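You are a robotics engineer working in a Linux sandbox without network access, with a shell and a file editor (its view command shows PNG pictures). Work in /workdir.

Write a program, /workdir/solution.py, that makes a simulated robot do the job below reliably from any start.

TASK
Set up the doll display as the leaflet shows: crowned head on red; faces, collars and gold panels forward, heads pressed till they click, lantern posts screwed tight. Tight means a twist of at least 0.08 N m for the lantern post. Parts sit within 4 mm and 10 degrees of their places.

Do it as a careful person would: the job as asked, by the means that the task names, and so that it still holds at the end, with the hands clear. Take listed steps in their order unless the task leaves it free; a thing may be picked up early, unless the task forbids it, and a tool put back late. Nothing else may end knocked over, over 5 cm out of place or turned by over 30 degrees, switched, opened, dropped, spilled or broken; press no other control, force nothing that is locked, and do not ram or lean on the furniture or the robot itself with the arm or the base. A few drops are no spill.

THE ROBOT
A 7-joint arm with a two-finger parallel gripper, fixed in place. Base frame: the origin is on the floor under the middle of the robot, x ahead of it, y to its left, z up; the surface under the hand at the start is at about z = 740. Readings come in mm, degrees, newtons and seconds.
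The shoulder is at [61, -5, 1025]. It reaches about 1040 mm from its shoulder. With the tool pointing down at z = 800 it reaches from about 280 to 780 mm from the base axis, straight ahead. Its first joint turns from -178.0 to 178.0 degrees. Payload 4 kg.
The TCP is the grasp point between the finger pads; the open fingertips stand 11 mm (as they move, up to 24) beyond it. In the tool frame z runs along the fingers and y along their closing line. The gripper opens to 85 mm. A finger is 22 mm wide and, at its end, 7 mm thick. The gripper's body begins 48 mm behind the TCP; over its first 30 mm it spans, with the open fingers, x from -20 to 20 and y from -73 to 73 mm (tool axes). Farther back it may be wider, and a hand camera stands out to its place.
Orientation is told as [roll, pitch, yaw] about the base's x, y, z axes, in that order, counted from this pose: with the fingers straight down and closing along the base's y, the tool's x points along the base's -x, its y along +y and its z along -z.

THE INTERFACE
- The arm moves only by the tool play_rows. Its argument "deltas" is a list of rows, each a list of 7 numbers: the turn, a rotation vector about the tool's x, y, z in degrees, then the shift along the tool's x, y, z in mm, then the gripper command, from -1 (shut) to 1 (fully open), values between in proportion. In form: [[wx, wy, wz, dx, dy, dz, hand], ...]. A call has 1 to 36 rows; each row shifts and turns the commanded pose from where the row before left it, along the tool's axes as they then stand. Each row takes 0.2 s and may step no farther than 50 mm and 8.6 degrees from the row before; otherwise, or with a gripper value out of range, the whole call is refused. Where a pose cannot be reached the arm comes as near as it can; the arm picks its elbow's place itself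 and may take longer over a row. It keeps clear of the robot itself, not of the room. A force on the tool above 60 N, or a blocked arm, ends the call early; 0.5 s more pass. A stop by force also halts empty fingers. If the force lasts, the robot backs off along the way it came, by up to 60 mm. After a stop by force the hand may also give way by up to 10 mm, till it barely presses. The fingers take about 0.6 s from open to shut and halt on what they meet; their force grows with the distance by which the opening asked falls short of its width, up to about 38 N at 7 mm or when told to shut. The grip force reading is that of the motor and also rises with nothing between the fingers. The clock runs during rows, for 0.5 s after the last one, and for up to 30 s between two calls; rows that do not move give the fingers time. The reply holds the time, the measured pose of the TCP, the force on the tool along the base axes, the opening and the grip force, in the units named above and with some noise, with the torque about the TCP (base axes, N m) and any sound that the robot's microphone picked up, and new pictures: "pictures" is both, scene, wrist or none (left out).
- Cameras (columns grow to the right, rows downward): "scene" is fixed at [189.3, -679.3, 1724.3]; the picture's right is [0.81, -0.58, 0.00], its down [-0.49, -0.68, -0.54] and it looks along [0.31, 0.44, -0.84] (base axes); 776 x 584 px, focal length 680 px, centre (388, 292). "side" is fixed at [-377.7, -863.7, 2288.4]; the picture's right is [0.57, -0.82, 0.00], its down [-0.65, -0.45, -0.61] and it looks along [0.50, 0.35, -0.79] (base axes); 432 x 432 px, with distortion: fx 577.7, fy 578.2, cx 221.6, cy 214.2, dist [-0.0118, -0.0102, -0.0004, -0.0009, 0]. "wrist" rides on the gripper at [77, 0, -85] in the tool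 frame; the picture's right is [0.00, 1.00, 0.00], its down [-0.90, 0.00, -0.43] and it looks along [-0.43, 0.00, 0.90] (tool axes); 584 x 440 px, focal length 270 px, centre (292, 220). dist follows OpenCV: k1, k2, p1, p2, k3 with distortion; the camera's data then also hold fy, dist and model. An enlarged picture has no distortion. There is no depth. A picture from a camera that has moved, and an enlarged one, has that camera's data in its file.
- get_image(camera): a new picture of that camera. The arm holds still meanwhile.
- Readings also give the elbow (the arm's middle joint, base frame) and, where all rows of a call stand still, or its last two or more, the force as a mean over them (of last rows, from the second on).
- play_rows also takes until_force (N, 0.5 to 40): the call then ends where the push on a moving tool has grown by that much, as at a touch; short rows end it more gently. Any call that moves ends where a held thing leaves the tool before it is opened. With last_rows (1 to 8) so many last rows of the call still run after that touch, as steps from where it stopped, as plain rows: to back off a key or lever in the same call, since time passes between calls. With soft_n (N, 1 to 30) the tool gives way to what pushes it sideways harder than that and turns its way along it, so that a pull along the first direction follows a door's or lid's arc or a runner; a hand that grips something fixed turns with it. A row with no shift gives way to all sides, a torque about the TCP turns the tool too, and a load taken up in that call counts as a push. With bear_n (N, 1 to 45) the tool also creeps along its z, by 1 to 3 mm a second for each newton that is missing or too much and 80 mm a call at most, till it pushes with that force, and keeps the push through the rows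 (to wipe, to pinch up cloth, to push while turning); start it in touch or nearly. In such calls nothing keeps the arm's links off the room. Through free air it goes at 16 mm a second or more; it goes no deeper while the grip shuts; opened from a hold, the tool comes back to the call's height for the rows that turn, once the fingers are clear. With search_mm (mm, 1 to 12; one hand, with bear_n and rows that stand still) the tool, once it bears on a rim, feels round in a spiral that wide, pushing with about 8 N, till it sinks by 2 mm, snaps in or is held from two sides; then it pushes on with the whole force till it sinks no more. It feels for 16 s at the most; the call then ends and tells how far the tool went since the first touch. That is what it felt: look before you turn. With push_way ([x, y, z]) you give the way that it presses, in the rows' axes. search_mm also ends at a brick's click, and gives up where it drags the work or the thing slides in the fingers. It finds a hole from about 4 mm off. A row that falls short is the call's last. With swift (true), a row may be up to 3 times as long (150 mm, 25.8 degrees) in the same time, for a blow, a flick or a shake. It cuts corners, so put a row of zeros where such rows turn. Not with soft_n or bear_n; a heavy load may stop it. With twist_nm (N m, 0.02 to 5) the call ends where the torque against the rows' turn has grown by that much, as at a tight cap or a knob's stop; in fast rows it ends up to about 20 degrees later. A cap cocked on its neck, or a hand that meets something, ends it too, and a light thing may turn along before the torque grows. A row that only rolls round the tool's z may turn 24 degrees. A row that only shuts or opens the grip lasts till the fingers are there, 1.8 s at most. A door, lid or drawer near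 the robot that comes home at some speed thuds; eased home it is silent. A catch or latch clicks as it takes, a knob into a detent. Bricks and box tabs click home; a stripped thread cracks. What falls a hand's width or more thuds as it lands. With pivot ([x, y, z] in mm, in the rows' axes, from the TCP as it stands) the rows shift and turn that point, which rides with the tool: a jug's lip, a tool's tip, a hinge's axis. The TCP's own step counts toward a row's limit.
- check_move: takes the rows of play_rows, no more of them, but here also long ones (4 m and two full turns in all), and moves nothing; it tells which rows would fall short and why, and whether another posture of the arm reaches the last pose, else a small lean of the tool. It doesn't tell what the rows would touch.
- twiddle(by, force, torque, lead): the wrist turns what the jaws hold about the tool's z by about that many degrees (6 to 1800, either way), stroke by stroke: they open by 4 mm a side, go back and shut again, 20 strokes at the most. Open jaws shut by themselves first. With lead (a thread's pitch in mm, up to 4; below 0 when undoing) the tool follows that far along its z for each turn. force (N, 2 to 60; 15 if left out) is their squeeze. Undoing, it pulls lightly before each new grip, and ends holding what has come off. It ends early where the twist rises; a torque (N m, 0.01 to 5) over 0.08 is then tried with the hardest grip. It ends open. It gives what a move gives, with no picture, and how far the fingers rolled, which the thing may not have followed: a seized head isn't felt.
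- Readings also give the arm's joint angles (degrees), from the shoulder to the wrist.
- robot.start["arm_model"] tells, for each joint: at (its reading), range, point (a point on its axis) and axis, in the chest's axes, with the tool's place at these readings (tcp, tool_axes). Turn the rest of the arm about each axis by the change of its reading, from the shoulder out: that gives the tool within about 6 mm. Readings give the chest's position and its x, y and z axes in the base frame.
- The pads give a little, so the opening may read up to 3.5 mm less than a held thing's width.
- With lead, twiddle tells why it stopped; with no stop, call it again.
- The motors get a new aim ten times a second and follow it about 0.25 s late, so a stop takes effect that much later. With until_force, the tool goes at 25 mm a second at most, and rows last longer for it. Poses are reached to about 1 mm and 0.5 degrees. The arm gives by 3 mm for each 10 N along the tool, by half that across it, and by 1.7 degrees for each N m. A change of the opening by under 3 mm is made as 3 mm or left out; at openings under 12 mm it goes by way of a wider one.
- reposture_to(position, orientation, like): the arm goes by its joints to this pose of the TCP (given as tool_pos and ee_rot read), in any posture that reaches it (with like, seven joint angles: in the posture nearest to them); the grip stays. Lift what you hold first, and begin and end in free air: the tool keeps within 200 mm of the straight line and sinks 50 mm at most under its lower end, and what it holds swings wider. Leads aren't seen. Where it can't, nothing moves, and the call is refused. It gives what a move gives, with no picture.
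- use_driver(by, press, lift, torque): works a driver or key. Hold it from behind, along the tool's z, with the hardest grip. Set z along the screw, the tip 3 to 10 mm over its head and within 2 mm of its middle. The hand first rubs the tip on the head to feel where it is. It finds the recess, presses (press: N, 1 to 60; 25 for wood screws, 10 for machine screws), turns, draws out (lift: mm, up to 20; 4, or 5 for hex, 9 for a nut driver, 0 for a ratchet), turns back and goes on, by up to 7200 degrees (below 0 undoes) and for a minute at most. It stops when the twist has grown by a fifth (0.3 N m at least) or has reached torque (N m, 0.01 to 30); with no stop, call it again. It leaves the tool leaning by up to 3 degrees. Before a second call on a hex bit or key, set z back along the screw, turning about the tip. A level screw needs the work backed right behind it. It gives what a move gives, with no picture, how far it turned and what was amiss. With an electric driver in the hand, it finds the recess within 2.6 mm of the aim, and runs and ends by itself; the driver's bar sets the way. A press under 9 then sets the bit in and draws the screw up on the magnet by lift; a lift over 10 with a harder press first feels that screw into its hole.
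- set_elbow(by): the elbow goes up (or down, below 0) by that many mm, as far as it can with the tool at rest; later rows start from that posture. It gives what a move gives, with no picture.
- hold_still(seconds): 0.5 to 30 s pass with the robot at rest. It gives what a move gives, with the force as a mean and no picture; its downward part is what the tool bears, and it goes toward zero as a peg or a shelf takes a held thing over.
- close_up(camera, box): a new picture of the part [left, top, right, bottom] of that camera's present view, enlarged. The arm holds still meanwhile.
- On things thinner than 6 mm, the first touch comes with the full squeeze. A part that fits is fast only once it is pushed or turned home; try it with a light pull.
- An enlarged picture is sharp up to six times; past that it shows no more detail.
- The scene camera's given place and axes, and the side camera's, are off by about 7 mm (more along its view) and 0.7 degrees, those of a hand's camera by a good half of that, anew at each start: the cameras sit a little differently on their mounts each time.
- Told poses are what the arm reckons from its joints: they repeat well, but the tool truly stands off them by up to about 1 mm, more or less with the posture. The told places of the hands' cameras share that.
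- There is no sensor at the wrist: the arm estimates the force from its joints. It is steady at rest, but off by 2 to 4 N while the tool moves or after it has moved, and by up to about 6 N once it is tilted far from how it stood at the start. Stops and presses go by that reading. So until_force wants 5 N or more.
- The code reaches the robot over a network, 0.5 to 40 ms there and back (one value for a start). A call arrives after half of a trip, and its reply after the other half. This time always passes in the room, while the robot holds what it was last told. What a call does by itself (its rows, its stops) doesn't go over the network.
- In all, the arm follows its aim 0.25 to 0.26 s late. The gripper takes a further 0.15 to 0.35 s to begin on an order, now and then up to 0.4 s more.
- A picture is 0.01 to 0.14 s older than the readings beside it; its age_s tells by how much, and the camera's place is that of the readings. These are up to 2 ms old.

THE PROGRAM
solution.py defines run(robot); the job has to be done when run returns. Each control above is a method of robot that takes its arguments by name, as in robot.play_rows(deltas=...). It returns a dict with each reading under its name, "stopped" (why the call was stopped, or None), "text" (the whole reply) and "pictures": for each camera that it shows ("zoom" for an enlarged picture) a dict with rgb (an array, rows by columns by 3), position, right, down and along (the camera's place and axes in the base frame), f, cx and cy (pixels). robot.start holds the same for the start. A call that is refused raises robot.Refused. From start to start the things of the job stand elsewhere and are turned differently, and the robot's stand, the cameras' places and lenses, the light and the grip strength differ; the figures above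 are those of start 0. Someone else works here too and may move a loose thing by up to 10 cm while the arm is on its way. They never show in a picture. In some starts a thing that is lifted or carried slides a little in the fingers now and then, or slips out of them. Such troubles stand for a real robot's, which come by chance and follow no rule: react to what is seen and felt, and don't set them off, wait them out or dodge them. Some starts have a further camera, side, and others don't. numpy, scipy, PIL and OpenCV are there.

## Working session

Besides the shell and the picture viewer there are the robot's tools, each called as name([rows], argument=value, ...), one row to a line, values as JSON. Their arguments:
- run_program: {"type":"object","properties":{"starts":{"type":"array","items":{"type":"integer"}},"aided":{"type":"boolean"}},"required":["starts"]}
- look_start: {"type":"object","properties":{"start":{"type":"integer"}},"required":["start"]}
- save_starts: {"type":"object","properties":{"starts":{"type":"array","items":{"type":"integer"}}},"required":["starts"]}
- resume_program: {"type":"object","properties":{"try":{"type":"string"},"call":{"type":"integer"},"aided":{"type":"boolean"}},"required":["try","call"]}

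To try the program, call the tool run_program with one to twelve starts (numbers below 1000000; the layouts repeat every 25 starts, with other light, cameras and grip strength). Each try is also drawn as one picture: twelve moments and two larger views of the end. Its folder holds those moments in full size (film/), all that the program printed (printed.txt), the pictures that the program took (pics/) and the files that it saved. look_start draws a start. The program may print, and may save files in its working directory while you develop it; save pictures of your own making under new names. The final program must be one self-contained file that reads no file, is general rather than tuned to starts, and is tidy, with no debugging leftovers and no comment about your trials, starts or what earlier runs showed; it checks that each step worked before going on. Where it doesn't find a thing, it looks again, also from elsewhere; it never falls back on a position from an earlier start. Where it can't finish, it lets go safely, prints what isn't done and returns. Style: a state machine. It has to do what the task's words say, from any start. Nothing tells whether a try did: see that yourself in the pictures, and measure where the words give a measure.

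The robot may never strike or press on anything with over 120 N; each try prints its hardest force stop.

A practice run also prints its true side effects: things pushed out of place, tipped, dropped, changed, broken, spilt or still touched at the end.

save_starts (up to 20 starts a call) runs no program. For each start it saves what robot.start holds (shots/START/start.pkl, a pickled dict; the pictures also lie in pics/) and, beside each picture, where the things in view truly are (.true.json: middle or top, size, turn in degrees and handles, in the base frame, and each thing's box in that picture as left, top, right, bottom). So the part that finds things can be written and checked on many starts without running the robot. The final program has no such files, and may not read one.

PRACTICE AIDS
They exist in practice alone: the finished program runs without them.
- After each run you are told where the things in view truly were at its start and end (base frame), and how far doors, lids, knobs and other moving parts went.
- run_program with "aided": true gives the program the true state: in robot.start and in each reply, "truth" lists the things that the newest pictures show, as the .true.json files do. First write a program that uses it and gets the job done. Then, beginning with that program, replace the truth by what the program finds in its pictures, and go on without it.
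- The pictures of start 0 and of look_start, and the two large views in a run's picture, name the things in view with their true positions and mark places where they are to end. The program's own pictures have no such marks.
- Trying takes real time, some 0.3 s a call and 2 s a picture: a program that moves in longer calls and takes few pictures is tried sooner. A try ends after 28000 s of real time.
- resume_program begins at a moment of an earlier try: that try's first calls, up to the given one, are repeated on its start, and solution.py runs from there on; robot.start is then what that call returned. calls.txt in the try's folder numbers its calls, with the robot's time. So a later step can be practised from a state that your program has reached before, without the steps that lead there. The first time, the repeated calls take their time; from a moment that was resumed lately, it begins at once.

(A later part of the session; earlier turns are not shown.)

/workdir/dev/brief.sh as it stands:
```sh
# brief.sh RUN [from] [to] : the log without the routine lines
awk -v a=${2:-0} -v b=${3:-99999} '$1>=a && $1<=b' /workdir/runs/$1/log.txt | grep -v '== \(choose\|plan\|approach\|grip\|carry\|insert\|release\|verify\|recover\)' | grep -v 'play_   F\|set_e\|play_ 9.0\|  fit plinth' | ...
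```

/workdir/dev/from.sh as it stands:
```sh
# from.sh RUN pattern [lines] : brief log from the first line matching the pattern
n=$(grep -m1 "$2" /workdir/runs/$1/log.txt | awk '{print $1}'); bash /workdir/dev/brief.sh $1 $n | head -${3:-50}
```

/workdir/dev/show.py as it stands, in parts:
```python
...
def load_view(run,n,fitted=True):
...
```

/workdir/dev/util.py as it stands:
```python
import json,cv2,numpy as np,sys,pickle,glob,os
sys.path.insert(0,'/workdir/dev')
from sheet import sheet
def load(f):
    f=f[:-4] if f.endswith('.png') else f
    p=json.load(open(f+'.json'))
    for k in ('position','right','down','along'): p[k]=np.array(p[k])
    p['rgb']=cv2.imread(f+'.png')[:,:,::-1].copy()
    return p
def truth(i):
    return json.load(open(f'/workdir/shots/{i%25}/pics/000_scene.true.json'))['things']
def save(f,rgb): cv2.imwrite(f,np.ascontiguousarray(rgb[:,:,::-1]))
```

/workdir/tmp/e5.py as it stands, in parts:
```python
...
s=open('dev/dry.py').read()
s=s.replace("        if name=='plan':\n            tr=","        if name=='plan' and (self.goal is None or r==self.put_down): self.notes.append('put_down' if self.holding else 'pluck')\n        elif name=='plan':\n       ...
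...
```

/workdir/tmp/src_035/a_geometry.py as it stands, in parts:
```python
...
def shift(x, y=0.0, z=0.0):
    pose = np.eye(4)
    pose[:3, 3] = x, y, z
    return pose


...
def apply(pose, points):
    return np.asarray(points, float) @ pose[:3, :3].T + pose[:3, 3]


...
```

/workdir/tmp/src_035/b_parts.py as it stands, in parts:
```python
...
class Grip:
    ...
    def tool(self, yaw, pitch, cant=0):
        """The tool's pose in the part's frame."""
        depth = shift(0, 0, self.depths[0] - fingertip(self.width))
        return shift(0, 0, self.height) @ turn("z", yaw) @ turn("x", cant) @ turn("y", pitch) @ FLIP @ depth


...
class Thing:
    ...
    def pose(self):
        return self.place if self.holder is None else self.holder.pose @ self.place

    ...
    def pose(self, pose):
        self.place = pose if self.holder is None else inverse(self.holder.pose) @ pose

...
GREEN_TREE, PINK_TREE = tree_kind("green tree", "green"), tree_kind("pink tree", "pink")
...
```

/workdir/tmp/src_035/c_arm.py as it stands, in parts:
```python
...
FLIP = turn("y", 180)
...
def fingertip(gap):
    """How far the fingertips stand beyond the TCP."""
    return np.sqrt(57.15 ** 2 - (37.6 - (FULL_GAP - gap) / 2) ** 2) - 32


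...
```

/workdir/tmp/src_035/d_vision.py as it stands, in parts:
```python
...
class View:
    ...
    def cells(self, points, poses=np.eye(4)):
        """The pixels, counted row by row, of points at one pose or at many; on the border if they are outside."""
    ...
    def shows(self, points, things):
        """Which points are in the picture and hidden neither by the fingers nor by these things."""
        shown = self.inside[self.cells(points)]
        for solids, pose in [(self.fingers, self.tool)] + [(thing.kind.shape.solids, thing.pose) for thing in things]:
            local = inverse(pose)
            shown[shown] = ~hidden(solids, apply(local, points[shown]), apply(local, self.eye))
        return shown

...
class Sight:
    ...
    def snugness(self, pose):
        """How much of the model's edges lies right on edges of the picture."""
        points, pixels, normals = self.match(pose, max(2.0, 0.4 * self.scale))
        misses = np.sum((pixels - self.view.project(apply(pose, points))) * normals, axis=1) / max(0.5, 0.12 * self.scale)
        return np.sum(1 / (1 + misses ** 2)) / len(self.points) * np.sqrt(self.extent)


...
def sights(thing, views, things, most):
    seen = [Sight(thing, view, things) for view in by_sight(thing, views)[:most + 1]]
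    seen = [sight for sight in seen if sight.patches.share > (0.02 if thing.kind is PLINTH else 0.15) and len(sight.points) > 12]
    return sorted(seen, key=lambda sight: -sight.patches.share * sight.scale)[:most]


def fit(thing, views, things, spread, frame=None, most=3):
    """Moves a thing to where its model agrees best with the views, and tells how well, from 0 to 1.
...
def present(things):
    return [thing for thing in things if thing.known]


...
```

View /tmp/s.png

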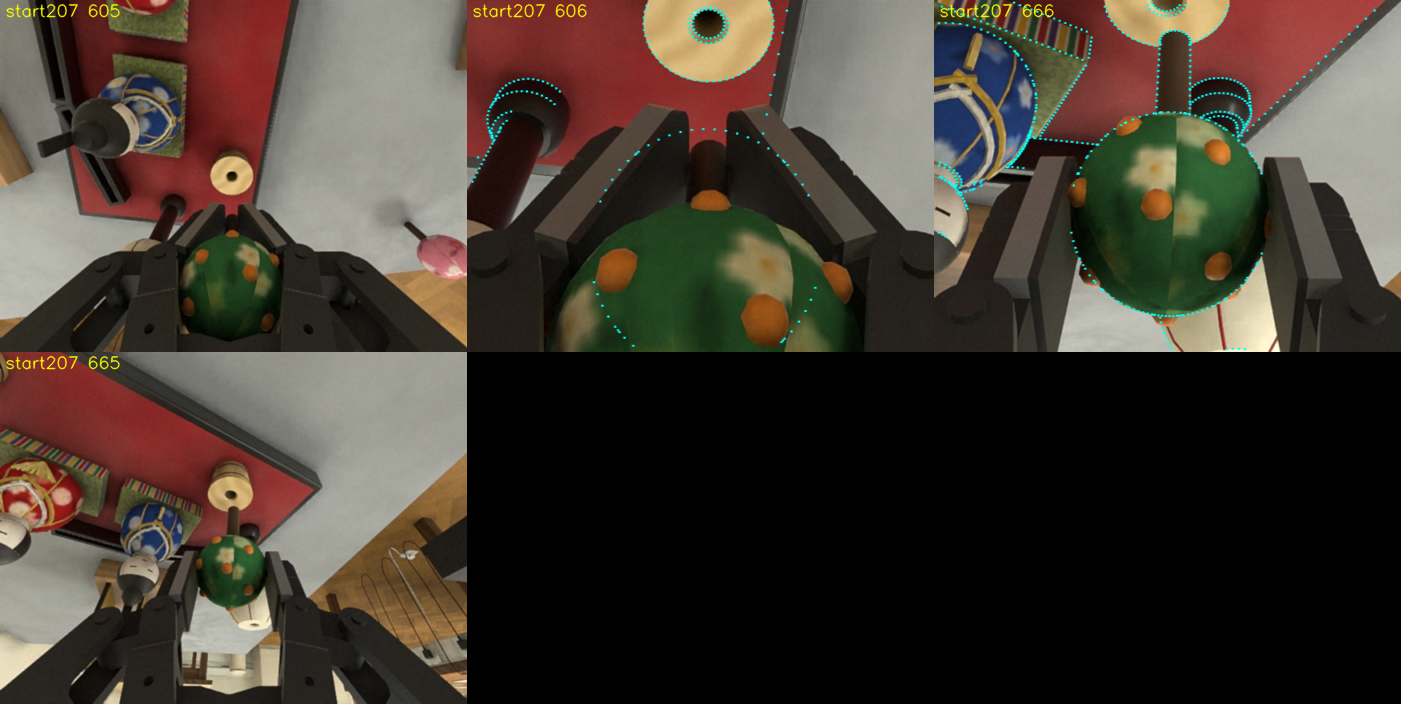

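```bash
cd /workdir; cat src/e_plan.py; grep -n "^SLACK\|^APPROACH\|^HOVER\|^FREE\|^NEAR" src/*.py
```

```text
# ---------------------------------------------------------------------------- planning

NEAR = 1.5          # the least room between the fingers and anything else, at a part
FREE = 14.0         # the least room on the way
AMPLE = 35.0        # the room beyond which more makes no difference
CRUISE = 80.0       # the height above the table at which the fingers clear any loose part
APPROACH = 55.0     # the height from which a part is approached, and to which the hand withdraws
SLACK = 11.0        # how far the fingers open between two strokes of screwing
HOVER = 16.0        # how far above its holder a part is looked at
SWAY = np.array([10, 10, 7, 4, 5, 1.4])        # about how many mm the hand moves for a degree of each joint


class Obstacles:
    """The table and the surfaces of things."""

    def __init__(self, things):
        clouds = [apply(thing.pose, thing.kind.shape.surface(4.0)[0]) for thing in things]
        points = np.vstack([np.empty((0, 3))] + clouds).astype(np.float32)
        self.points = points[np.argsort(points[:, 2])]
        self.x, self.y, self.z = self.points.T.copy()

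    def room(self, pose, boxes):
        """The distance between boxes at a pose and the nearest obstacle, up to AMPLE."""
        low, high = extent(pose, boxes) + [[-AMPLE], [AMPLE]]
        level = slice(np.searchsorted(self.z, np.float32(low[2])), None)
        x, y = self.x[level], self.y[level]
        x, y, z = apply(inverse(pose), self.points[level][(x > low[0]) & (x < high[0]) & (y > low[1]) & (y < high[1])]).T
        y, room = np.abs(y), AMPLE + min(0, low[2] - TABLE_Z)
        for (x0, y0, z0), (x1, y1, z1) in boxes if len(x) else ():
            across = y - y1 if y0 <= 0 else np.maximum(y0 - y, y - y1)
            distance = np.maximum(np.maximum(np.maximum(x0 - x, x - x1), np.maximum(z0 - z, z - z1)), across)
            room = distance.min(initial=room)
        return room

    def arm_room(self, pose, gap):
        """The room for the hand and, if it is low, for the forearm."""
        room = self.room(pose, hand_boxes(gap))
        return room if lean(pose) > 145 or room < 0 else min(room, self.room(forearm_pose(posture(pose)), FOREARM_BOX))

    def room_above(self, pose, gap, least):
        """The least room for the hand as it rises from a pose."""
        boxes, room = hand_boxes(gap), np.inf
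        for rise in np.linspace(0, APPROACH, 6):
            room = min(room, self.room(raised(pose, rise), boxes))
            if room < least:
                break
        return room


def extent(pose, boxes):
    """The low and the high corner of the space that boxes at a pose take up."""
    spans = boxes.copy()
    spans[:, 0, 1] = -boxes[:, 1, 1]
    middle, half = apply(pose, spans.mean(axis=1)), (spans[:, 1] - spans[:, 0]) / 2 @ np.abs(pose[:3, :3].T)
    return np.array([(middle - half).min(axis=0), (middle + half).max(axis=0)])


class Roadmap:
    """Finds free ways for the hand, with these fingers' gap and this load: a part with its pose in the tool's frame."""

    def __init__(self, obstacles, gap, load=None):
        self.obstacles, self.gap, self.load = obstacles, gap, load
        self.postures, self.rooms, self.places, self.legs = [], [], [], {}

    def room(self, pose):
        room = self.obstacles.arm_room(pose, self.gap)
        return min(room, self.obstacles.room(pose @ self.load.pose, self.load.kind.shape.bounds[None])) if self.load else room

    def add(self, pose, least):
        """Makes a pose a stop of the map, if it is in reach and has so much room."""
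        room = self.room(pose)
        if least is not None and (room < least or np.isinf(strain(pose))):
            return False
        self.postures.append(posture(pose))
        self.rooms.append(room)
        self.places.append([*pose[:2, 3], extent(pose, hand_boxes(self.gap))[0, 2] - TABLE_Z])
        return True

    def leg(self, first, second):
        """The poses from one stop to another, a row apart and closer where there is little room, with the least room.
        The room may fall short of FREE only near a stop where it does."""
        a, b = self.postures[first], self.postures[second]
        coarse = [tool_pose(q) for q in np.linspace(a, b, 5)]
        steps = np.array([difference(p, q) for p, q in zip(coarse, coarse[1:])])
        length = 4.2 * np.linalg.norm(steps.reshape(-1, 2, 3) * [[1], [5.7]], axis=-1).max() + 1e-6
        poses, gone, rooms = [], 0.0, [self.rooms[first]]
        while gone < length:
            stride = np.clip(4 + 1.2 * rooms[-1], 8, 46)
            gone += (length - gone) / np.ceil((length - gone) / stride) + 1e-9
            poses.append(tool_pose(a + (b - a) * gone / length))
            rooms.append(self.room(poses[-1]))
            if rooms[-1] < min(FREE, self.rooms[first] - 1 + gone / 15, self.rooms[second] - 1 + (length - gone) / 15):
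                return None, 0
        return poses, min(rooms)

    def shortest(self, first, last):
        """The best way through the stops, whose legs are checked only as they come up. Low and tight legs count longer."""
        places = np.array(self.places)
        aside, lowness = cdist(places[:, :2], places[:, :2]), np.maximum(CRUISE - places[:, 2], 0) / 20
        lengths = cdist(self.postures * SWAY, self.postures * SWAY) + 5 + np.maximum(aside - 15, 0) * np.add.outer(lowness, lowness)

        def charge(pair):
            poses, room = self.legs[pair]
            lengths[pair] = lengths[pair] + (aside[pair] + 1) * max(FREE - room, 0) if poses else np.inf

        for pair in self.legs:
            charge(pair)
        for _ in range(150):
            before, stops = dijkstra(lengths, indices=first, return_predecessors=True)[1], [last]
            if before[last] < 0:
                break
            while stops[0] != first:
                stops.insert(0, before[stops[0]])
            fresh = [pair for pair in zip(stops, stops[1:]) if pair not in self.legs]
            if not fresh:
                return [pose for pair in zip(stops, stops[1:]) for pose in self.legs[pair][0]]
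            for pair in fresh:
                self.legs[pair] = self.leg(*pair)
                charge(pair)
        return None

    def route(self, start, end):
        """Tries with stops straight above both ends and with the arm drawn in; then adds stops at random."""
        for pose in (start, end):
            self.add(pose, None)
        for pose, room in zip((start, end), self.rooms):
            for height in (15, 35, 60, 90, 130, 180):
                if not self.add(raised(pose, height), min(room - 1, NEAR)):
                    break
            q = self.postures[-1] if height > 15 else posture(pose)
            for share in (0.15, 0.4, 1.0):
                self.add(tool_pose(q + share * (np.array([q[0], 10, 80, 0, 90, q[5]]) - q)), FREE)
        for _ in range(12):
            if path := self.shortest(0, 1):
                return path
            for _ in range(30):
                near = RANDOM.integers(len(self.postures)) if RANDOM.random() < 0.6 else RANDOM.integers(2)
                pose = tool_pose(self.postures[near] + RANDOM.normal(size=6) / SWAY * RANDOM.choice([15, 40, 100]))
                if lean(pose) > 105:
                    self.add(pose, min(FREE, self.rooms[near] + 2))
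        raise Trouble("there is no free way")


def viewpoints(target, distance, spin=0.0, tilts=(10, 20, 30, 40, 0), rolls=(0,)):
    """Poses within reach from which the camera sees a point, above the fingers."""
    for tilt, roll in itertools.product(tilts, rolls):
        tool = turn("z", heading(target - SHOULDER)) @ turn("x", roll) @ tool_at((0, 0, 0), 180, tilt) @ turn("z", spin)
        tool = shift(*target - apply(tool @ CAMERA, distance * unit(np.array([0, -0.3, 1.0])))) @ tool
        if np.isfinite(strain(tool)) and lean(tool) > 115:
            yield tool


def three_sides(target, distance):
    """Three choices of viewpoints that see a point from well apart."""
    return [viewpoints(target, distance, rolls=rolls) for rolls in ((28, 18), (0,), (-28, -18))]


def front_views(thing, distance, spins):
    """Viewpoints of a thing. Those come first that look down on it at a slant and from its front; a panel's back will do too."""
    poses = np.array([pose for spin in spins for pose in viewpoints(thing.centre, distance, spin, range(-20, 56, 8), range(-50, 51, 10))])
    rays = (inverse(thing.pose) @ poses @ CAMERA)[:, :3, 3] - thing.kind.shape.centre
    aside = np.abs(bearing(rays[:, 0], rays[:, 1]))
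    cost = np.abs(angle_between(rays, UP) - 42) + 0.25 * aside + 40 * np.sin(np.radians(aside)) * (thing.kind is PANEL)
    return poses[np.argsort(cost + 2 * strain(poses) + np.abs(posture(poses)[:, 5]) / 30)]


def survey_poses(offset=0.0):
    """An outer and an inner sweep, which show all of the table that the arm reaches."""
    bearings, poses = np.arange(-70, 81, 30) + offset, []
    for radius, distance, tilt, sweep in ((730, 440, 25, bearings), (450, 420, 10, bearings[::-1])):
        for angle in sweep:
            poses += viewpoints(apply(shift(*SHOULDER[:2]) @ turn("z", angle), (radius, 0, TABLE_Z)), distance, tilts=[tilt])
    return poses


@dataclass
class Transfer:
    grip: Grip
    grasp: np.ndarray  # the tool's pose in the part's frame
    goal: np.ndarray
    gaps: tuple        # the fingers' openings before the part is taken and after it is set down
    cost: float


def grasps(kind, pose):
    """The ways to grasp a part at this pose: their grips, the tool's poses in the part's frame, and their costs."""
    up, grips, tools, costs = pose[2, :3], [], [], []
    level = heading(up) if np.hypot(up[0], up[1]) > 0.1 else 0.0
    for grip in kind.grips:
        pitches = [pitch for pitch in np.arange(-135, 136, 7.5) if grip.pitches[0] <= abs(pitch) <= grip.pitches[1]]
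        yaw, pitch, cant = np.reshape(np.meshgrid(grip.yaws or level + np.arange(0, 360, 7.5), pitches, grip.cants), (3, -1))
        grips += [grip] * len(yaw)
        tools.append(grip.tool(yaw, pitch, cant))
        costs.append(grip.cost + np.abs(cant) / 15)
    return np.array(grips), np.vstack(tools), np.concatenate(costs)


def awkwardness(tools):
    """What speaks against working at these poses of the tool, and rising from them."""
    tilt, roll = 180 - lean(tools), np.abs(tools[..., 2, 1])
    cost = np.maximum(strain(tools), strain(raised(tools, APPROACH))) + tilt / 50 + (tilt / 40) ** 2 + 4 * roll
    return np.where((tilt < 66) & (roll < 0.55), cost, np.inf)


def stance(thing, tool, width, obstacles, least):
    """The best opening of the fingers round a part, and the room that they have then."""
    options, room = [(-np.inf, 0.0)], obstacles.arm_room(tool, width)
    if room >= least:
        own = Obstacles([thing])
        for gap in sorted({min(width + slack, FULL_GAP) for slack in (7, 13, 22)}):
            within = own.room_above(tool, gap, least)
            if within >= least:
                options.append((min(room, within, obstacles.room_above(tool, gap, least) + 0.01 * within), gap))
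    return max(options)[::-1]


def transfers(thing, goals, others, held=None, least=NEAR, variant=0):
    """The ways to take a part and set it at one of these poses in one grasp, the best first.
    held is the grip of a part that is in the hand already. Each variant above 0 favours another heading of the hand."""
    kind, obstacles, goals, stances, found = thing.kind, Obstacles(others), np.array(goals), {}, []
    if held:
        grips, tools, costs = np.array([held]), inverse(thing.place)[None], np.zeros(1)
    else:
        grips, tools, costs = grasps(kind, thing.pose)
        favoured = 1.5 * (variant > 0) * turn("z", 137 * variant)[:3, 0]
        costs = costs + awkwardness(thing.pose @ tools) - (thing.pose @ tools)[:, :3, 0] @ favoured
        grips, tools, costs = (column[np.isfinite(costs)] for column in (grips, tools, costs))
    costs = costs[:, None] + awkwardness(goals @ tools[:, None])

    def stance_at(pose, grasp, width):
        key = width, (pose @ grasp + 0.001).round(1).tobytes()
        if key not in stances:
            stances[key] = stance(Thing(kind, pose), pose @ grasp, width, obstacles, least)
        return stances[key]

    blocked = np.zeros(len(grips), bool)
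    for k, n in zip(*np.unravel_index(np.argsort(costs, axis=None)[:np.isfinite(costs).sum()], costs.shape)):
        while found and found[-1].cost < costs[k, n] + 0.5:
            yield found.pop()
        grip, usable = grips[k], False
        for rank, depth in enumerate(() if blocked[k] else grip.depths[:1 if held else None]):
            grasp = tools[k] @ shift(0, 0, depth - grip.depths[0])
            before = (0, AMPLE) if held else stance_at(thing.pose, grasp, grip.width)
            usable |= before[1] >= least
            if before[1] >= least and (after := stance_at(goals[n], grasp, grip.width))[1] >= least:
                cost = costs[k, n] + 0.3 * rank + sum(2 / max(room, 0.5) - 0.18 for _, room in (before, after))
                found.append(Transfer(grip, grasp, goals[n], (before[0] or after[0], after[0]), cost))
                found.sort(key=lambda transfer: -transfer.cost)
        blocked[k] = not usable
    yield from reversed(found)


def pinches(thing):
    """The middles and the spans of pairs of spots on a part that face away from each other."""
    points, normals, _, _ = thing.kind.shape.surface(2.0 if thing.kind.shape.radius < 40 else 4.0)
    first, second = np.nonzero(normals @ normals.T < -0.96)
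    facing = np.sum(unit(points[first] - points[second]) * normals[first], axis=1) > 0.99
    ends = apply(thing.pose, points[[first[facing], second[facing]]])
    middles, spans = ends.mean(axis=0), ends[0] - ends[1]
    _, distinct = np.unique(np.c_[(middles - thing.centre) / 7, 6 * unit(spans)].round(), axis=0, return_index=True)
    distinct = distinct[(np.abs(unit(spans[distinct])[:, 2]) < 0.75) & (np.linalg.norm(spans[distinct], axis=1) < FULL_GAP - 2)]
    return [(middles[k], spans[k]) for k in RANDOM.permutation(distinct)[:700]]


def plucking(thing, others):
    """A way just to take a part from where it lies; if possible, one in which it can be turned as it usually stands."""
    pitches, depths = np.reshape(np.meshgrid(np.arange(-60, 61, 12), (9, 5, 2.5)), (2, -1))
    obstacles, own, axis, options, found = Obstacles(others), Obstacles([thing]), thing.pose[:3, 2], [], []
    for middle, span in pinches(thing):
        width, level = np.linalg.norm(span), turn("z", heading(span) - 90) @ turn("x", 90 - angle_between(span, UP))
        tools = shift(*middle) @ level @ turn("y", pitches) @ FLIP @ motion(np.outer(depths - fingertip(width), np.eye(6)[2]))
        tilts = np.abs(angle_between(-tools[:, :3, 2], axis) - lean(thing.kind.rests[0]))
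        costs = np.maximum(strain(tools), strain(raised(tools, APPROACH))) + (180 - lean(tools)) / 30 + 6 / depths
        costs += np.maximum(tilts - 50, 0) / 6 + 2 * abs(unit(span) @ axis) + np.linalg.norm(middle - thing.centre) / 12 + 15 / width
        options += zip(costs, itertools.repeat(width), depths, tools)
    for cost, width, depth, tool in sorted(options, key=lambda option: option[0]):
        if len(found) < 12 and np.isfinite(cost) and own.room(tool, hand_boxes(width + 3)) > 0:
            gap, room = stance(thing, tool, width, obstacles, 0.1)
            if room > 0:
                grasp = inverse(thing.pose) @ tool
                grip = Grip(apply(grasp, (0, 0, fingertip(width) - depth))[2], width, (depth,))
                found.append(Transfer(grip, grasp, None, (gap, gap), cost + 2 / max(room, 0.5)))
    return min(found, key=lambda transfer: transfer.cost, default=None)


def laying(part, gap, spot, others):
    """The tool's pose at which a held part comes down on a spot of the table, as nearly as it usually stands as may be.
    If it falls over, its top should not point away from the robot."""
    options = []
    for yaw, roll, pitch in itertools.product(range(0, 360, 30), (-20, 0, 20), range(-63, 64, 7)):
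        tool = shift(*spot) @ turn("z", yaw) @ turn("x", roll) @ tool_at((0, 0, 0), 0, pitch)
        pose = tool @ part.place
        lowest = apply(pose, part.kind.shape.hull)[:, 2].min()
        fall = max(lowest - extent(tool, hand_boxes(gap + SLACK))[0, 2], 0)
        tool = raised(tool, TABLE_Z + fall - lowest)
        cost = abs(lean(pose) - lean(part.kind.rests[0])) / 5 + fall / 2 + (apply(pose, part.kind.shape.centre)[2] - lowest) / 10
        options.append((awkwardness(tool) + cost + 3 * max(pose[:2, 2] @ unit((spot - SHOULDER)[:2]), 0), tool))
    obstacles = Obstacles(others)
    for cost, tool in sorted(options, key=lambda option: option[0]):
        if np.isfinite(cost) and obstacles.arm_room(raised(tool, FREE), gap + SLACK) > FREE - 1:
            return tool
    raise Trouble("there is no room to lay it down")


def free_spots(near, things, table):
    """Two places on the table with room around them, in easy reach and not far from a point."""
    grid = floor_plan(0)[::5, ::5].reshape(-1, 3)
    grid = grid[[inset(table, point) > 70 for point in grid]]
    clearance = KDTree(Obstacles(things).points[:, :2]).query(grid[:, :2])[0]
    worth = np.minimum(clearance, 110) - 0.25 * abs(np.linalg.norm((grid - SHOULDER)[:, :2], axis=1) - 520) \
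        - 0.02 * np.linalg.norm(grid - near, axis=1)
    first = grid[worth.argmax()]
    return first, grid[(worth - 1000 * (np.linalg.norm(grid - first, axis=1) < 150)).argmax()]


def plan_strokes(post, others):
    """The pitch of the tool and its yaws, from first to last, for the strokes that screw a post down."""
    grip, obstacles, options = POST.grips[0], Obstacles(others), []
    boxes, yaws = hand_boxes(grip.width + SLACK), np.arange(720, 0, -7.5)
    for pitch in (0, 10, 20, 30, 37, -10, -20, -30, -37):
        tools = [post.pose @ grip.tool(yaw, pitch) for yaw in yaws[:48]]
        free = [np.isfinite(strain(tool)) and obstacles.room(tool, boxes) > 5 for tool in tools] * 2
        for first in range(48):
            if free[first] and np.isfinite(strain(raised(tools[first], APPROACH))):
                count = min((free[first:] + [False]).index(False), 37)
                options.append((count * (1 if pitch else 2.5) - 0.1 * abs(pitch), pitch, yaws[first:first + count]))
    _, pitch, yaws = max(options, key=lambda option: option[0], default=(0, 0, ()))
    if len(yaws) < 5:
        raise Trouble("there is no room to turn the post")
    return pitch, yaws
src/e_plan.py:5:NEAR = 1.5          # the least room between the fingers and anything else, at a part
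src/e_plan.py:6:FREE = 14.0         # the least room on the way
src/e_plan.py:9:APPROACH = 55.0     # the height from which a part is approached, and to which the hand withdraws
src/e_plan.py:10:SLACK = 11.0        # how far the fingers open between two strokes of screwing
src/e_plan.py:11:HOVER = 16.0        # how far above its holder a part is looked at
```

View /workdir/runs/036_start205/film.png

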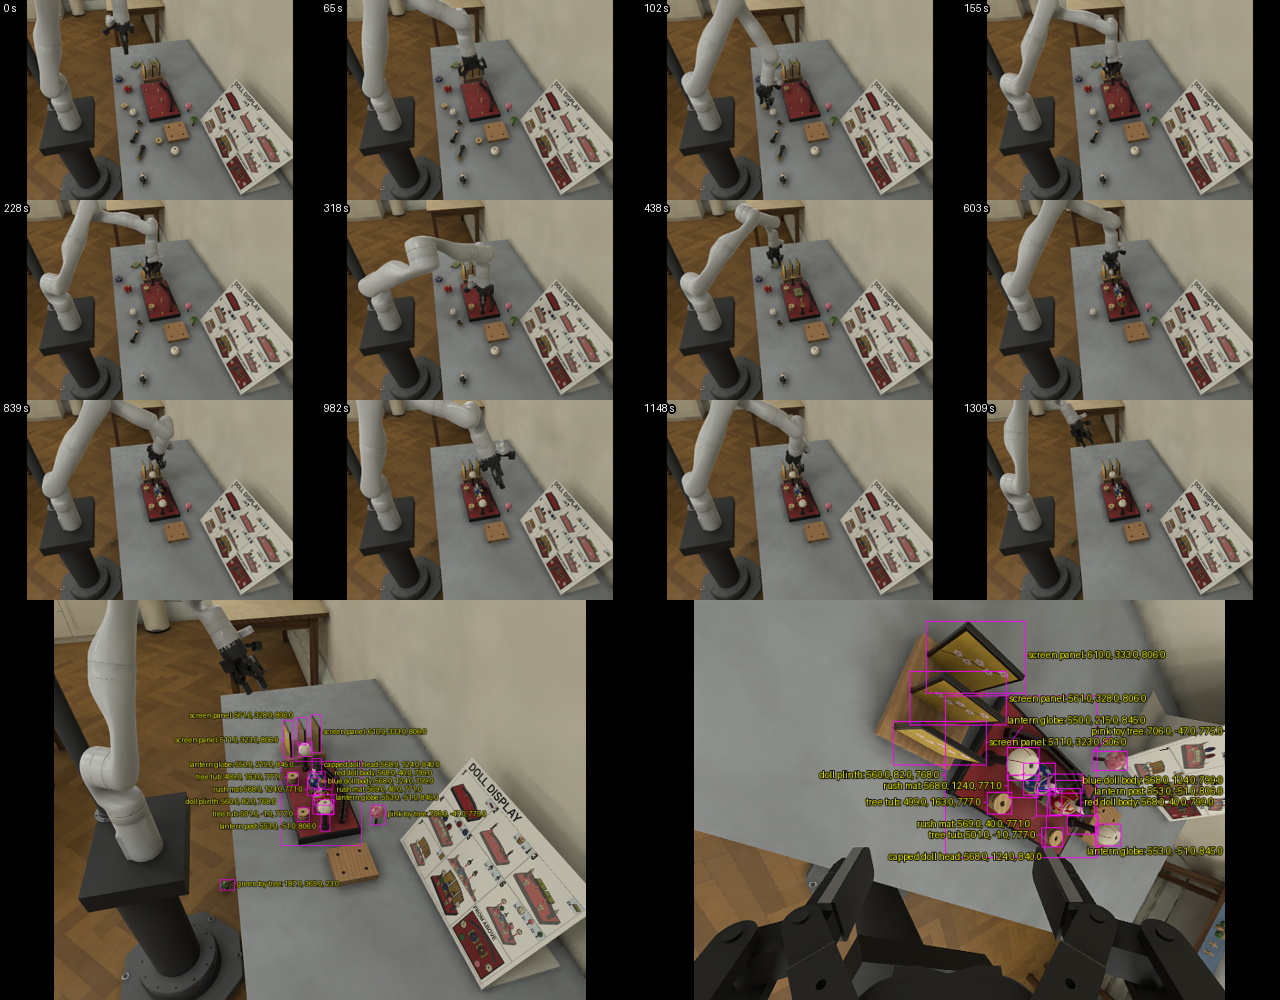

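```bash
cd /workdir/dev; cat lib.py | head -30; cat > m_bloss.py <<'E'
from show import *
for run,ns in (('036_start217',(459,479,499,508,509,510)),('036_start207',(849,850,851))):
  for n in ns:
    v,T=load_view(run,n);p=v.fitted[0]
    x,z=np.mgrid[-37:37:0.5,5:120:0.5];pts=apply(p.pose,np.stack([x,0*x-2.9,z],-1))
    c=v.colours.reshape(-1,3)[v.cells(pts.reshape(-1,3))].reshape(x.shape+(3,))
    shown=v.shows(pts.reshape(-1,3)+0.3*-p.pose[:3,1],[t for t in present(T) if t is not p]).reshape(x.shape)
    m=(c[...,2]<0.35)&(c[...,0]>-0.35)&shown
    m=ndimage.binary_fill_holes(m);L,k=ndimage.label(m)
    print(n,[(round(x[L==i].mean(),1),round(z[L==i].mean(),1),round(np.sqrt((L==i).sum()*.25/np.pi),1)) for i in range(1,k+1) if (L==i).sum()>100], 'petal',np.median(c[m],0).round(2),'gilt',np.median(c[~m&shown],0).round(2))
for run,ns in (('036_start205',(397,398,401,402,405)),('036_start207',(605,606,610,613))):
  for n in ns:
    v,T=load_view(run,n,False);t=[t for t in T if t.kind is GREEN_TREE][0]
    t.place=shift(0,0,-18)@FLIP@shift(0,0,-49.5)
    fr=v.tool@shift(0,0,-18)
    q=fit(t,[v],present(T),(3,.7,8,2,7,2),fr);q=fit(t,[v],present(T),(1.5,.7,1.5,2,3,2),fr)
    print(n,round(q,2),apply(t.place,(0,0,49.5)),t.place[:3,2].round(2),fingertip(40)-15,[round(s.snugness(t.pose),2) for s in sights(t,[v],present(T),1)])
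E
python m_bloss.py
```

```text
import sys,time;sys.path.insert(0,'/workdir/dev')
from util import *
for f in sorted(glob.glob(os.environ.get('SRC','/workdir/src')+'/[a-e]_*.py')): exec(compile(open(f).read(),f,'exec'))
np.set_printoptions(precision=2,suppress=True,linewidth=170)
KN={'doll plinth':PLINTH,'screen panel':PANEL,'rush mat':MAT,'blue doll body':BLUE_BODY,'red doll body':RED_BODY,'tree tub':TUB,'green toy tree':GREEN_TREE,'pink toy tree':PINK_TREE,'lantern globe':GLOBE,'capped doll head':CAPPED_HEAD,'lantern post':POST}
def draw(view,things,scale=1.0,names=False):
    im=cv2.resize(view.rgb[:,:,::-1].astype(np.uint8),None,fx=scale,fy=scale,interpolation=cv2.INTER_CUBIC).copy()
    for t in things:
        if apply(view.local,t.centre)[2]<20: continue
        X=apply(t.pose,t.kind.shape.edges(apply(inverse(t.pose),view.eye))[0]);X=X[view.shows(X,[o for o in things if o is not t and may_hide(o,t,view.eye)])]
        for p in (view.project(X)+.5)*scale-.5: cv2.circle(im,tuple(np.round(p*16).astype(int)),9,(255,255,0),-1,cv2.LINE_AA,4)
        if names and len(X): cv2.putText(im,t.kind.name[:7],tuple((view.project(t.centre)*scale+[10,-10]).astype(int)),0,0.4,(0,255,255),1,cv2.LINE_AA)
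    return im
459 [(np.float64(-22.5), np.float64(79.3), np.float64(5.5)), (np.float64(-8.9), np.float64(78.3), np.float64(5.6)), (np.float64(-1.1), np.float64(94.1), np.float64(5.5)), (np.float64(14.6), np.float64(91.2), np.float64(5.6)), (np.float64(24.3), np.float64(108.9), np.float64(5.5))] petal [0.3  0.13 0.03] gilt [-0.33  0.23  0.91]
479 [(np.float64(-22.4), np.float64(79.3), np.float64(5.5)), (np.float64(-8.8), np.float64(78.3), np.float64(5.6)), (np.float64(-1.1), np.float64(94.0), np.float64(5.5)), (np.float64(14.5), np.float64(91.1), np.float64(5.5)), (np.float64(24.4), np.float64(108.8), np.float64(5.6))] petal [0.31 0.13 0.03] gilt [-0.3   0.24  0.93]
499 [(np.float64(-22.5), np.float64(79.3), np.float64(5.6)), (np.float64(-8.9), np.float64(78.3), np.float64(5.6)), (np.float64(-1.0), np.float64(94.1), np.float64(5.6)), (np.float64(14.6), np.float64(91.2), np.float64(5.5)), (np.float64(24.4), np.float64(109.0), np.float64(5.6))] petal [0.24 0.14 0.04] gilt [-0.36  0.24  0.94]
508 [(np.float64(-28.8), np.float64(34.7), np.float64(5.0)), (np.float64(-22.5), np.float64(79.5), np.float64(5.5)), (np.float64(-8.8), np.float64(78.5), np.float64(5.5)), (np.float64(-0.9), np.float64(94.1), np.float64(5.5)), (np.float64(14.6), np.float64(91.2), np.float64(5.5)), (np.float64(24.4), np.float64(108.8), np.float64(5.6))] petal [0.27 0.13 0.04] gilt [-0.35  0.23  0.9 ]
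509 [(np.float64(-22.3), np.float64(79.3), np.float64(5.5)), (np.float64(-8.6), np.float64(78.4), np.float64(5.5)), (np.float64(-0.8), np.float64(94.1), np.float64(5.5)), (np.float64(14.8), np.float64(91.2), np.float64(5.5)), (np.float64(24.6), np.float64(108.8), np.float64(5.5))] petal [0.28 0.14 0.04] gilt [-0.33  0.23  0.92]
510 [(np.float64(-22.4), np.float64(79.6), np.float64(5.5)), (np.float64(-8.8), np.float64(78.6), np.float64(5.5)), (np.float64(-0.9), np.float64(94.2), np.float64(5.5)), (np.float64(14.7), np.float64(91.2), np.float64(5.5)), (np.float64(24.5), np.float64(108.8), np.float64(5.5))] petal [0.12 0.14 0.04] gilt [-0.45  0.25  0.9 ]
849 [(np.float64(-22.6), np.float64(79.2), np.float64(5.5)), (np.float64(-8.9), np.float64(78.2), np.float64(5.6)), (np.float64(-1.1), np.float64(94.1), np.float64(5.6)), (np.float64(14.4), np.float64(91.1), np.float64(5.6)), (np.float64(24.3), np.float64(108.9), np.float64(5.6))] petal [0.13 0.13 0.04] gilt [-0.42  0.23  0.85]
850 [(np.float64(-22.5), np.float64(79.2), np.float64(5.5)), (np.float64(-8.8), np.float64(78.3), np.float64(5.5)), (np.float64(-1.1), np.float64(94.0), np.float64(5.6)), (np.float64(14.6), np.float64(91.2), np.float64(5.5)), (np.float64(24.3), np.float64(108.9), np.float64(5.6))] petal [0.01 0.14 0.05] gilt [-0.54  0.24  0.85]
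851 [(np.float64(-13.2), np.float64(34.0), np.float64(3.7)), (np.float64(1.0), np.float64(29.8), np.float64(5.1)), (np.float64(8.8), np.float64(45.6), np.float64(5.4)), (np.float64(22.2), np.float64(44.6), np.float64(5.2))] petal [-0.25  0.16  0.06] gilt [-0.59  0.24  0.85]
397 0.55 [ -3.21  -0.52 -22.76] [-0.03 -0.01 -1.  ] 8.119075645369811 [np.float64(2.95)]
398 0.6 [ -2.03  -0.2  -24.15] [ 0.1  0.  -1. ] 8.119075645369811 [np.float64(3.11)]
401 0.52 [ -1.29  -0.23 -24.93] [ 0.03 -0.01 -1.  ] 8.119075645369811 [np.float64(3.08)]
402 0.54 [ -2.13  -0.19 -24.09] [-0.02  0.   -1.  ] 8.119075645369811 [np.float64(2.7)]
405 0.7 [ -4.41  -0.31 -21.31] [-0.2   0.02 -0.98] 8.119075645369811 [np.float64(2.39)]
605 0.55 [ -6.91  -0.13 -16.75] [-0.04 -0.01 -1.  ] 8.119075645369811 [np.float64(2.42)]
606 0.57 [ -3.42   0.06 -22.06] [-0.04 -0.   -1.  ] 8.119075645369811 [np.float64(2.27)]
610 0.69 [ -4.88  -0.13 -20.22] [-0.12 -0.01 -0.99] 8.119075645369811 [np.float64(1.92)]
613 0.69 [ -5.37  -0.2  -19.72] [-0.03 -0.01 -1.  ] 8.119075645369811 [np.float64(2.43)]
```

```bash
cd /workdir; grep -n "stopped as it" runs/036_start208/log.txt | cut -c1-80; n=$(grep -m1 "stopped as it" runs/036_start208/log.txt | awk '{print $1}'); awk -v n=$n '$1>=n-32 && $1<=n+40' runs/036_start208/log.txt | cut -c1-190 | grep -v "== \(choose\|recover\)"; bash dev/from.sh 036_start207 'screen panel' 400 | grep -n "!!\|found\|plan \|slot_in\|put_down\|search" | cut -c1-120 | tail -32
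```

```text
84: 127   226   !! Trouble('the hand was stopped as it turned') 
138: 222   412   !! Trouble('the hand was stopped as it turned') 
  95   157     play_   F [0.6, -1.2, -0.2] Tz 0.11 gap 32.8 q3 73.6   
  98   163     play_   F [1.8, -0.5, -1.8] Tz 0.03 gap 21.2 q3 -65.0   
 100   168     play_   F [1.1, -0.4, -0.9] Tz 0.03 gap 32.8 q3 65.8   
 104   175     play_   F [-0.3, 1.1, -0.3] Tz -0.07 gap 21.2 q3 -69.6   
 106   180     play_   F [0.2, 0.3, -0.9] Tz -0.03 gap 32.8 q3 69.0   
 110   187     play_   F [0.4, -0.9, 0.4] Tz 0.16 gap 21.2 q3 -69.8   
 112   192     play_   F [-0.2, 0.8, -0.6] Tz 0.11 gap 32.8 q3 70.7   
 115   198     play_   F [0.5, 0.5, 0.4] Tz -0.2 gap 21.2 q3 -65.1   
 117   203     play_   F [1.6, -0.1, 0.0] Tz 0.01 gap 32.8 q3 64.4   
 120   209     play_   F [-0.4, -0.2, 1.1] Tz -0.02 gap 21.2 q3 -65.2   
 122   214     play_   F [0.4, -0.4, -0.5] Tz 0.18 gap 32.8 q3 64.2   
 126   221     play_   F [-0.7, 1.1, -0.7] Tz -0.04 gap 21.2 q3 -65.3   
 127   222     play_   F [-2.1, -1.3, -0.8] Tz -0.12 gap 0.0 q3 50.7   stopped in row 12: the held thing left the tool; t
 127   226   !! Trouble('the hand was stopped as it turned') 
 128   226     play_   F [-2.6, -1.1, -0.7] Tz -0.05 gap 10.8 q3 50.6   
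 129   227     set_e   F [-2.2, 0.1, -0.7] Tz 0.06 gap 10.8 q3 25.0 [ 66  40  25  91 -21  53 -66]  
 130   230 == verify lantern post
 133   242     play_   F [2.0, 0.7, -1.3] Tz -0.04 gap 84.8 q3 -19.3   
 134   243   best_fit plinth q=0.75 view [134] moved [15.2 -2.6 -0.  -0.   0.  -3.5]
 135   243   fit lantern post q=0.59 view [135] moved [ 0.1 -0.3  0.7  0.3 -0.5 -0. ]
 135   243 == screw lantern post
 137   248   best_fit plinth q=0.77 view [137] moved [ 0.3  1.  -0.   0.   0.  -0.1]
 140   250     play_ 9.0  F [0.6, 0.4, -0.8] Tz 0.38 gap 32.8 q3 -18.4   
 141   251     play_   F [1.4, -0.7, -0.1] Tz 0.29 gap 21.2 q3 -18.4   
 143   257     play_   F [0.6, 0.5, -1.0] Tz 0.07 gap 32.8 q3 66.7   
 147   264     play_   F [1.5, -1.8, -0.8] Tz -0.03 gap 21.2 q3 -66.8   
 155   272     play_   F [0.3, -0.3, -0.6] Tz 0.09 gap 32.5 q3 -61.0   
 163   282 == plan lantern post
 163   282   plan plinth w 13.4 gaps (35.4, 35.4) cost 10.0 tilt 32 60 cpu 0.2
 163   282 == approach lantern post
 166   295     play_   F [-0.4, 0.3, -1.0] Tz 0.02 gap 35.6 q3 -24.5   
 167   296   best_fit lantern post q=0.71 view [167] moved [-1.2  0.6 -0.3 -0.1  0.1  0. ]
2: 690 1088 plan plinth w 81.7 gaps (85.0, 85.0) cost 4.8 tilt 7 8 cpu 0.0
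5: 694 1093 plan plinth w 81.7 gaps (85.0, 85.0) cost 4.8 tilt 7 8 cpu 0.0
10: 705 1104 == slot_in screen panel
16: 715 1122 plan plinth w 5.8 gaps (27.8, 27.8) cost 0.6 tilt 0 0 cpu 0.0
20: 726 1138 == slot_in screen panel
26: 737 1155 plan plinth w 5.8 gaps (27.8, 27.8) cost 0.4 tilt 0 0 cpu 0.0
30: 746 1169 == slot_in screen panel
36: 753 1182 !! Trouble('it did not go into its place') 
37: 754 1183 plan plinth w 5.8 gaps (27.8, 27.8) cost -0.0 tilt 3 3 cpu 0.0
39: 756 1184 == slot_in screen panel
40: 756 1184 !! Trouble('there is no room to lean it') 
41: 757 1186 plan plinth w 5.8 gaps (27.8, 27.8) cost -0.0 tilt 3 3 cpu 0.0
43: 759 1187 == slot_in screen panel
44: 759 1187 !! Trouble('there is no room to lean it') 
45: 760 1189 plan table w 5.8 gaps (27.8, 27.8) cost -0.1 tilt 3 3 cpu 0.0
50: 768 1202 plan plinth w 5.8 gaps (27.8, 27.8) cost -0.8 tilt 0 0 cpu 0.0
53: 771 1203 plan plinth w 5.8 gaps (27.8, 27.8) cost -0.8 tilt 0 0 cpu 0.0
56: 779 1210 !! Trouble('it slipped out of the fingers') 
57: 780 1211 == search screen panel
58: 787 1218 found screen panel [429. -220.5 743.4] lean 90 [783, 785, 787]
59: 796 1227 found screen panel [428.9 -220.3 743.2] lean 90 [790, 793, 796]
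62: 796 1227 plan rack w 81.7 gaps (85.0, 85.0) cost 14.6 tilt 30 60 cpu 0.1
67: 807 1249 == slot_in screen panel
71: 813 1261 plan plinth w 5.8 gaps (27.8, 27.8) cost 1.1 tilt 8 7 cpu 0.0
74: 817 1270 plan plinth w 5.8 gaps (27.8, 27.8) cost 1.1 tilt 8 7 cpu 0.0
78: 827 1283 == slot_in screen panel
```

```bash
cd /workdir; grep -n "found mat\|pinpoint mat\|fit_held mat\|slipped" runs/036_start207/log.txt | cut -c1-130 | head -30; grep -h "found mat" runs/0[23]*/log.txt | cut -c1-100 | head -20; grep -n "^FLIP" src/*.py
```

```text
156: 265   480   pinpoint mat q=0.82 view [265] moved [ 0.3  0.3 -0.   0.  -0.  -0. ]
162: 271   490   !! Trouble('it slipped out of the fingers') 
168: 289   509   found mat [720.1 256.2 763.1] lean 31 askew [283, 286, 289]
169: 289   509   pinpoint mat q=0.64 view [283, 286, 289] moved [-0.  -0.1  0.4 -0.3 -0.1  0.1]
186: 308   542   found mat [ 452.9 -342.3  746.8] lean 0  [304, 306, 308]
187: 317   550   found mat [ 453.1 -342.1  746.9] lean 0  [311, 314, 317]
188: 317   550   pinpoint mat q=0.7 view [311, 314, 317] moved [ 0.  0.  0.  0. -0.  0.]
196: 326   563   found mat [ 519.8 -367.9  746.8] lean 0  [322, 324, 326]
198: 336   573   found mat [ 520.  -368.   746.9] lean 0  [330, 333, 336]
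199: 336   573   pinpoint mat q=0.73 view [330, 333, 336] moved [ 0.  0.  0.  0.  0. -0.]
206: 339   577   pinpoint mat q=0.85 view [339] moved [ 0.2  0.   0.   0.  -0.   0.1]
212: 345   586   !! Trouble('it slipped out of the fingers') 
217: 362   603   found mat [633.5   1.5 760.5] lean 42 askew [356, 359, 362]
218: 362   603   pinpoint mat q=0.7 view [356, 359, 362] moved [ 0.  0.  0. -0. -0.  0.]
231: 373   620   fit_held mat q=0.77 view [373] moved [-0.2  0.2  0.8 -0.2 -0.4 -0.6]
245: 383   639   pinpoint mat q=0.85 view [383] moved [ 0. -0. -0.  0. -0.  0.]
251: 389   647   !! Trouble('it slipped out of the fingers') 
256: 406   664   found mat [372.9 286.3 774.4] lean 91 askew [400, 403, 406]
257: 406   664   pinpoint mat q=0.58 view [400, 403, 406] moved [ 0.  -0.1  0.2 -0.4  0.  -0.1]
270: 418   686   fit_held mat q=0.83 view [418] moved [-0.3  0.3  2.3  0.1 -2.3 -0.2]
677: 779  1210   !! Trouble('it slipped out of the fingers') 
 299   524   found mat [508.  529.9 746.9] lean 0  [295, 297, 299]
 318   550   found mat [613.5 161.9 770.9] lean 0  [314, 316, 318]
 157   236   found mat [491.4 270.2 746.9] lean 0  [153, 155, 157]
 357   574   found mat [584.3  33.7 790.3] lean 62 askew [353, 355, 357]
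 393   622   found mat [641.7 118.6 770.9] lean 0  [389, 391, 393]
 415   653   found mat [447.9 368.  746.9] lean 0  [411, 413, 415]
 462   722   found mat [582.8  54.1 782.5] lean 18 askew [456, 459, 462]
  49    87   found mat [516.8 482.2 746.8] lean 0  [45, 47, 49]
  58    96   found mat [517.1 482.4 746.9] lean 0  [52, 55, 58]
 246   327   found mat [491.1 269.8 746.9] lean 0  [242, 244, 246]
 256   338   found mat [490.8 269.6 746.9] lean 0  [250, 253, 256]
 289   509   found mat [720.1 256.2 763.1] lean 31 askew [283, 286, 289]
 308   542   found mat [ 452.9 -342.3  746.8] lean 0  [304, 306, 308]
 317   550   found mat [ 453.1 -342.1  746.9] lean 0  [311, 314, 317]
 326   563   found mat [ 519.8 -367.9  746.8] lean 0  [322, 324, 326]
 336   573   found mat [ 520.  -368.   746.9] lean 0  [330, 333, 336]
 362   603   found mat [633.5   1.5 760.5] lean 42 askew [356, 359, 362]
 406   664   found mat [372.9 286.3 774.4] lean 91 askew [400, 403, 406]
 238   425   found mat [771.2 118.7 746.8] lean 0  [234, 236, 238]
 247   434   found mat [771.2 118.4 746.9] lean 0  [241, 244, 247]
src/c_arm.py:11:FLIP = turn("y", 180)
```

```bash
cd /workdir; python dev/show.py 036_start207 4 0.62 265r 286r 314r 339r 356r 359r 362r 373r 383r 400r 403r 406r 418r
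```

```text
(no output)
```

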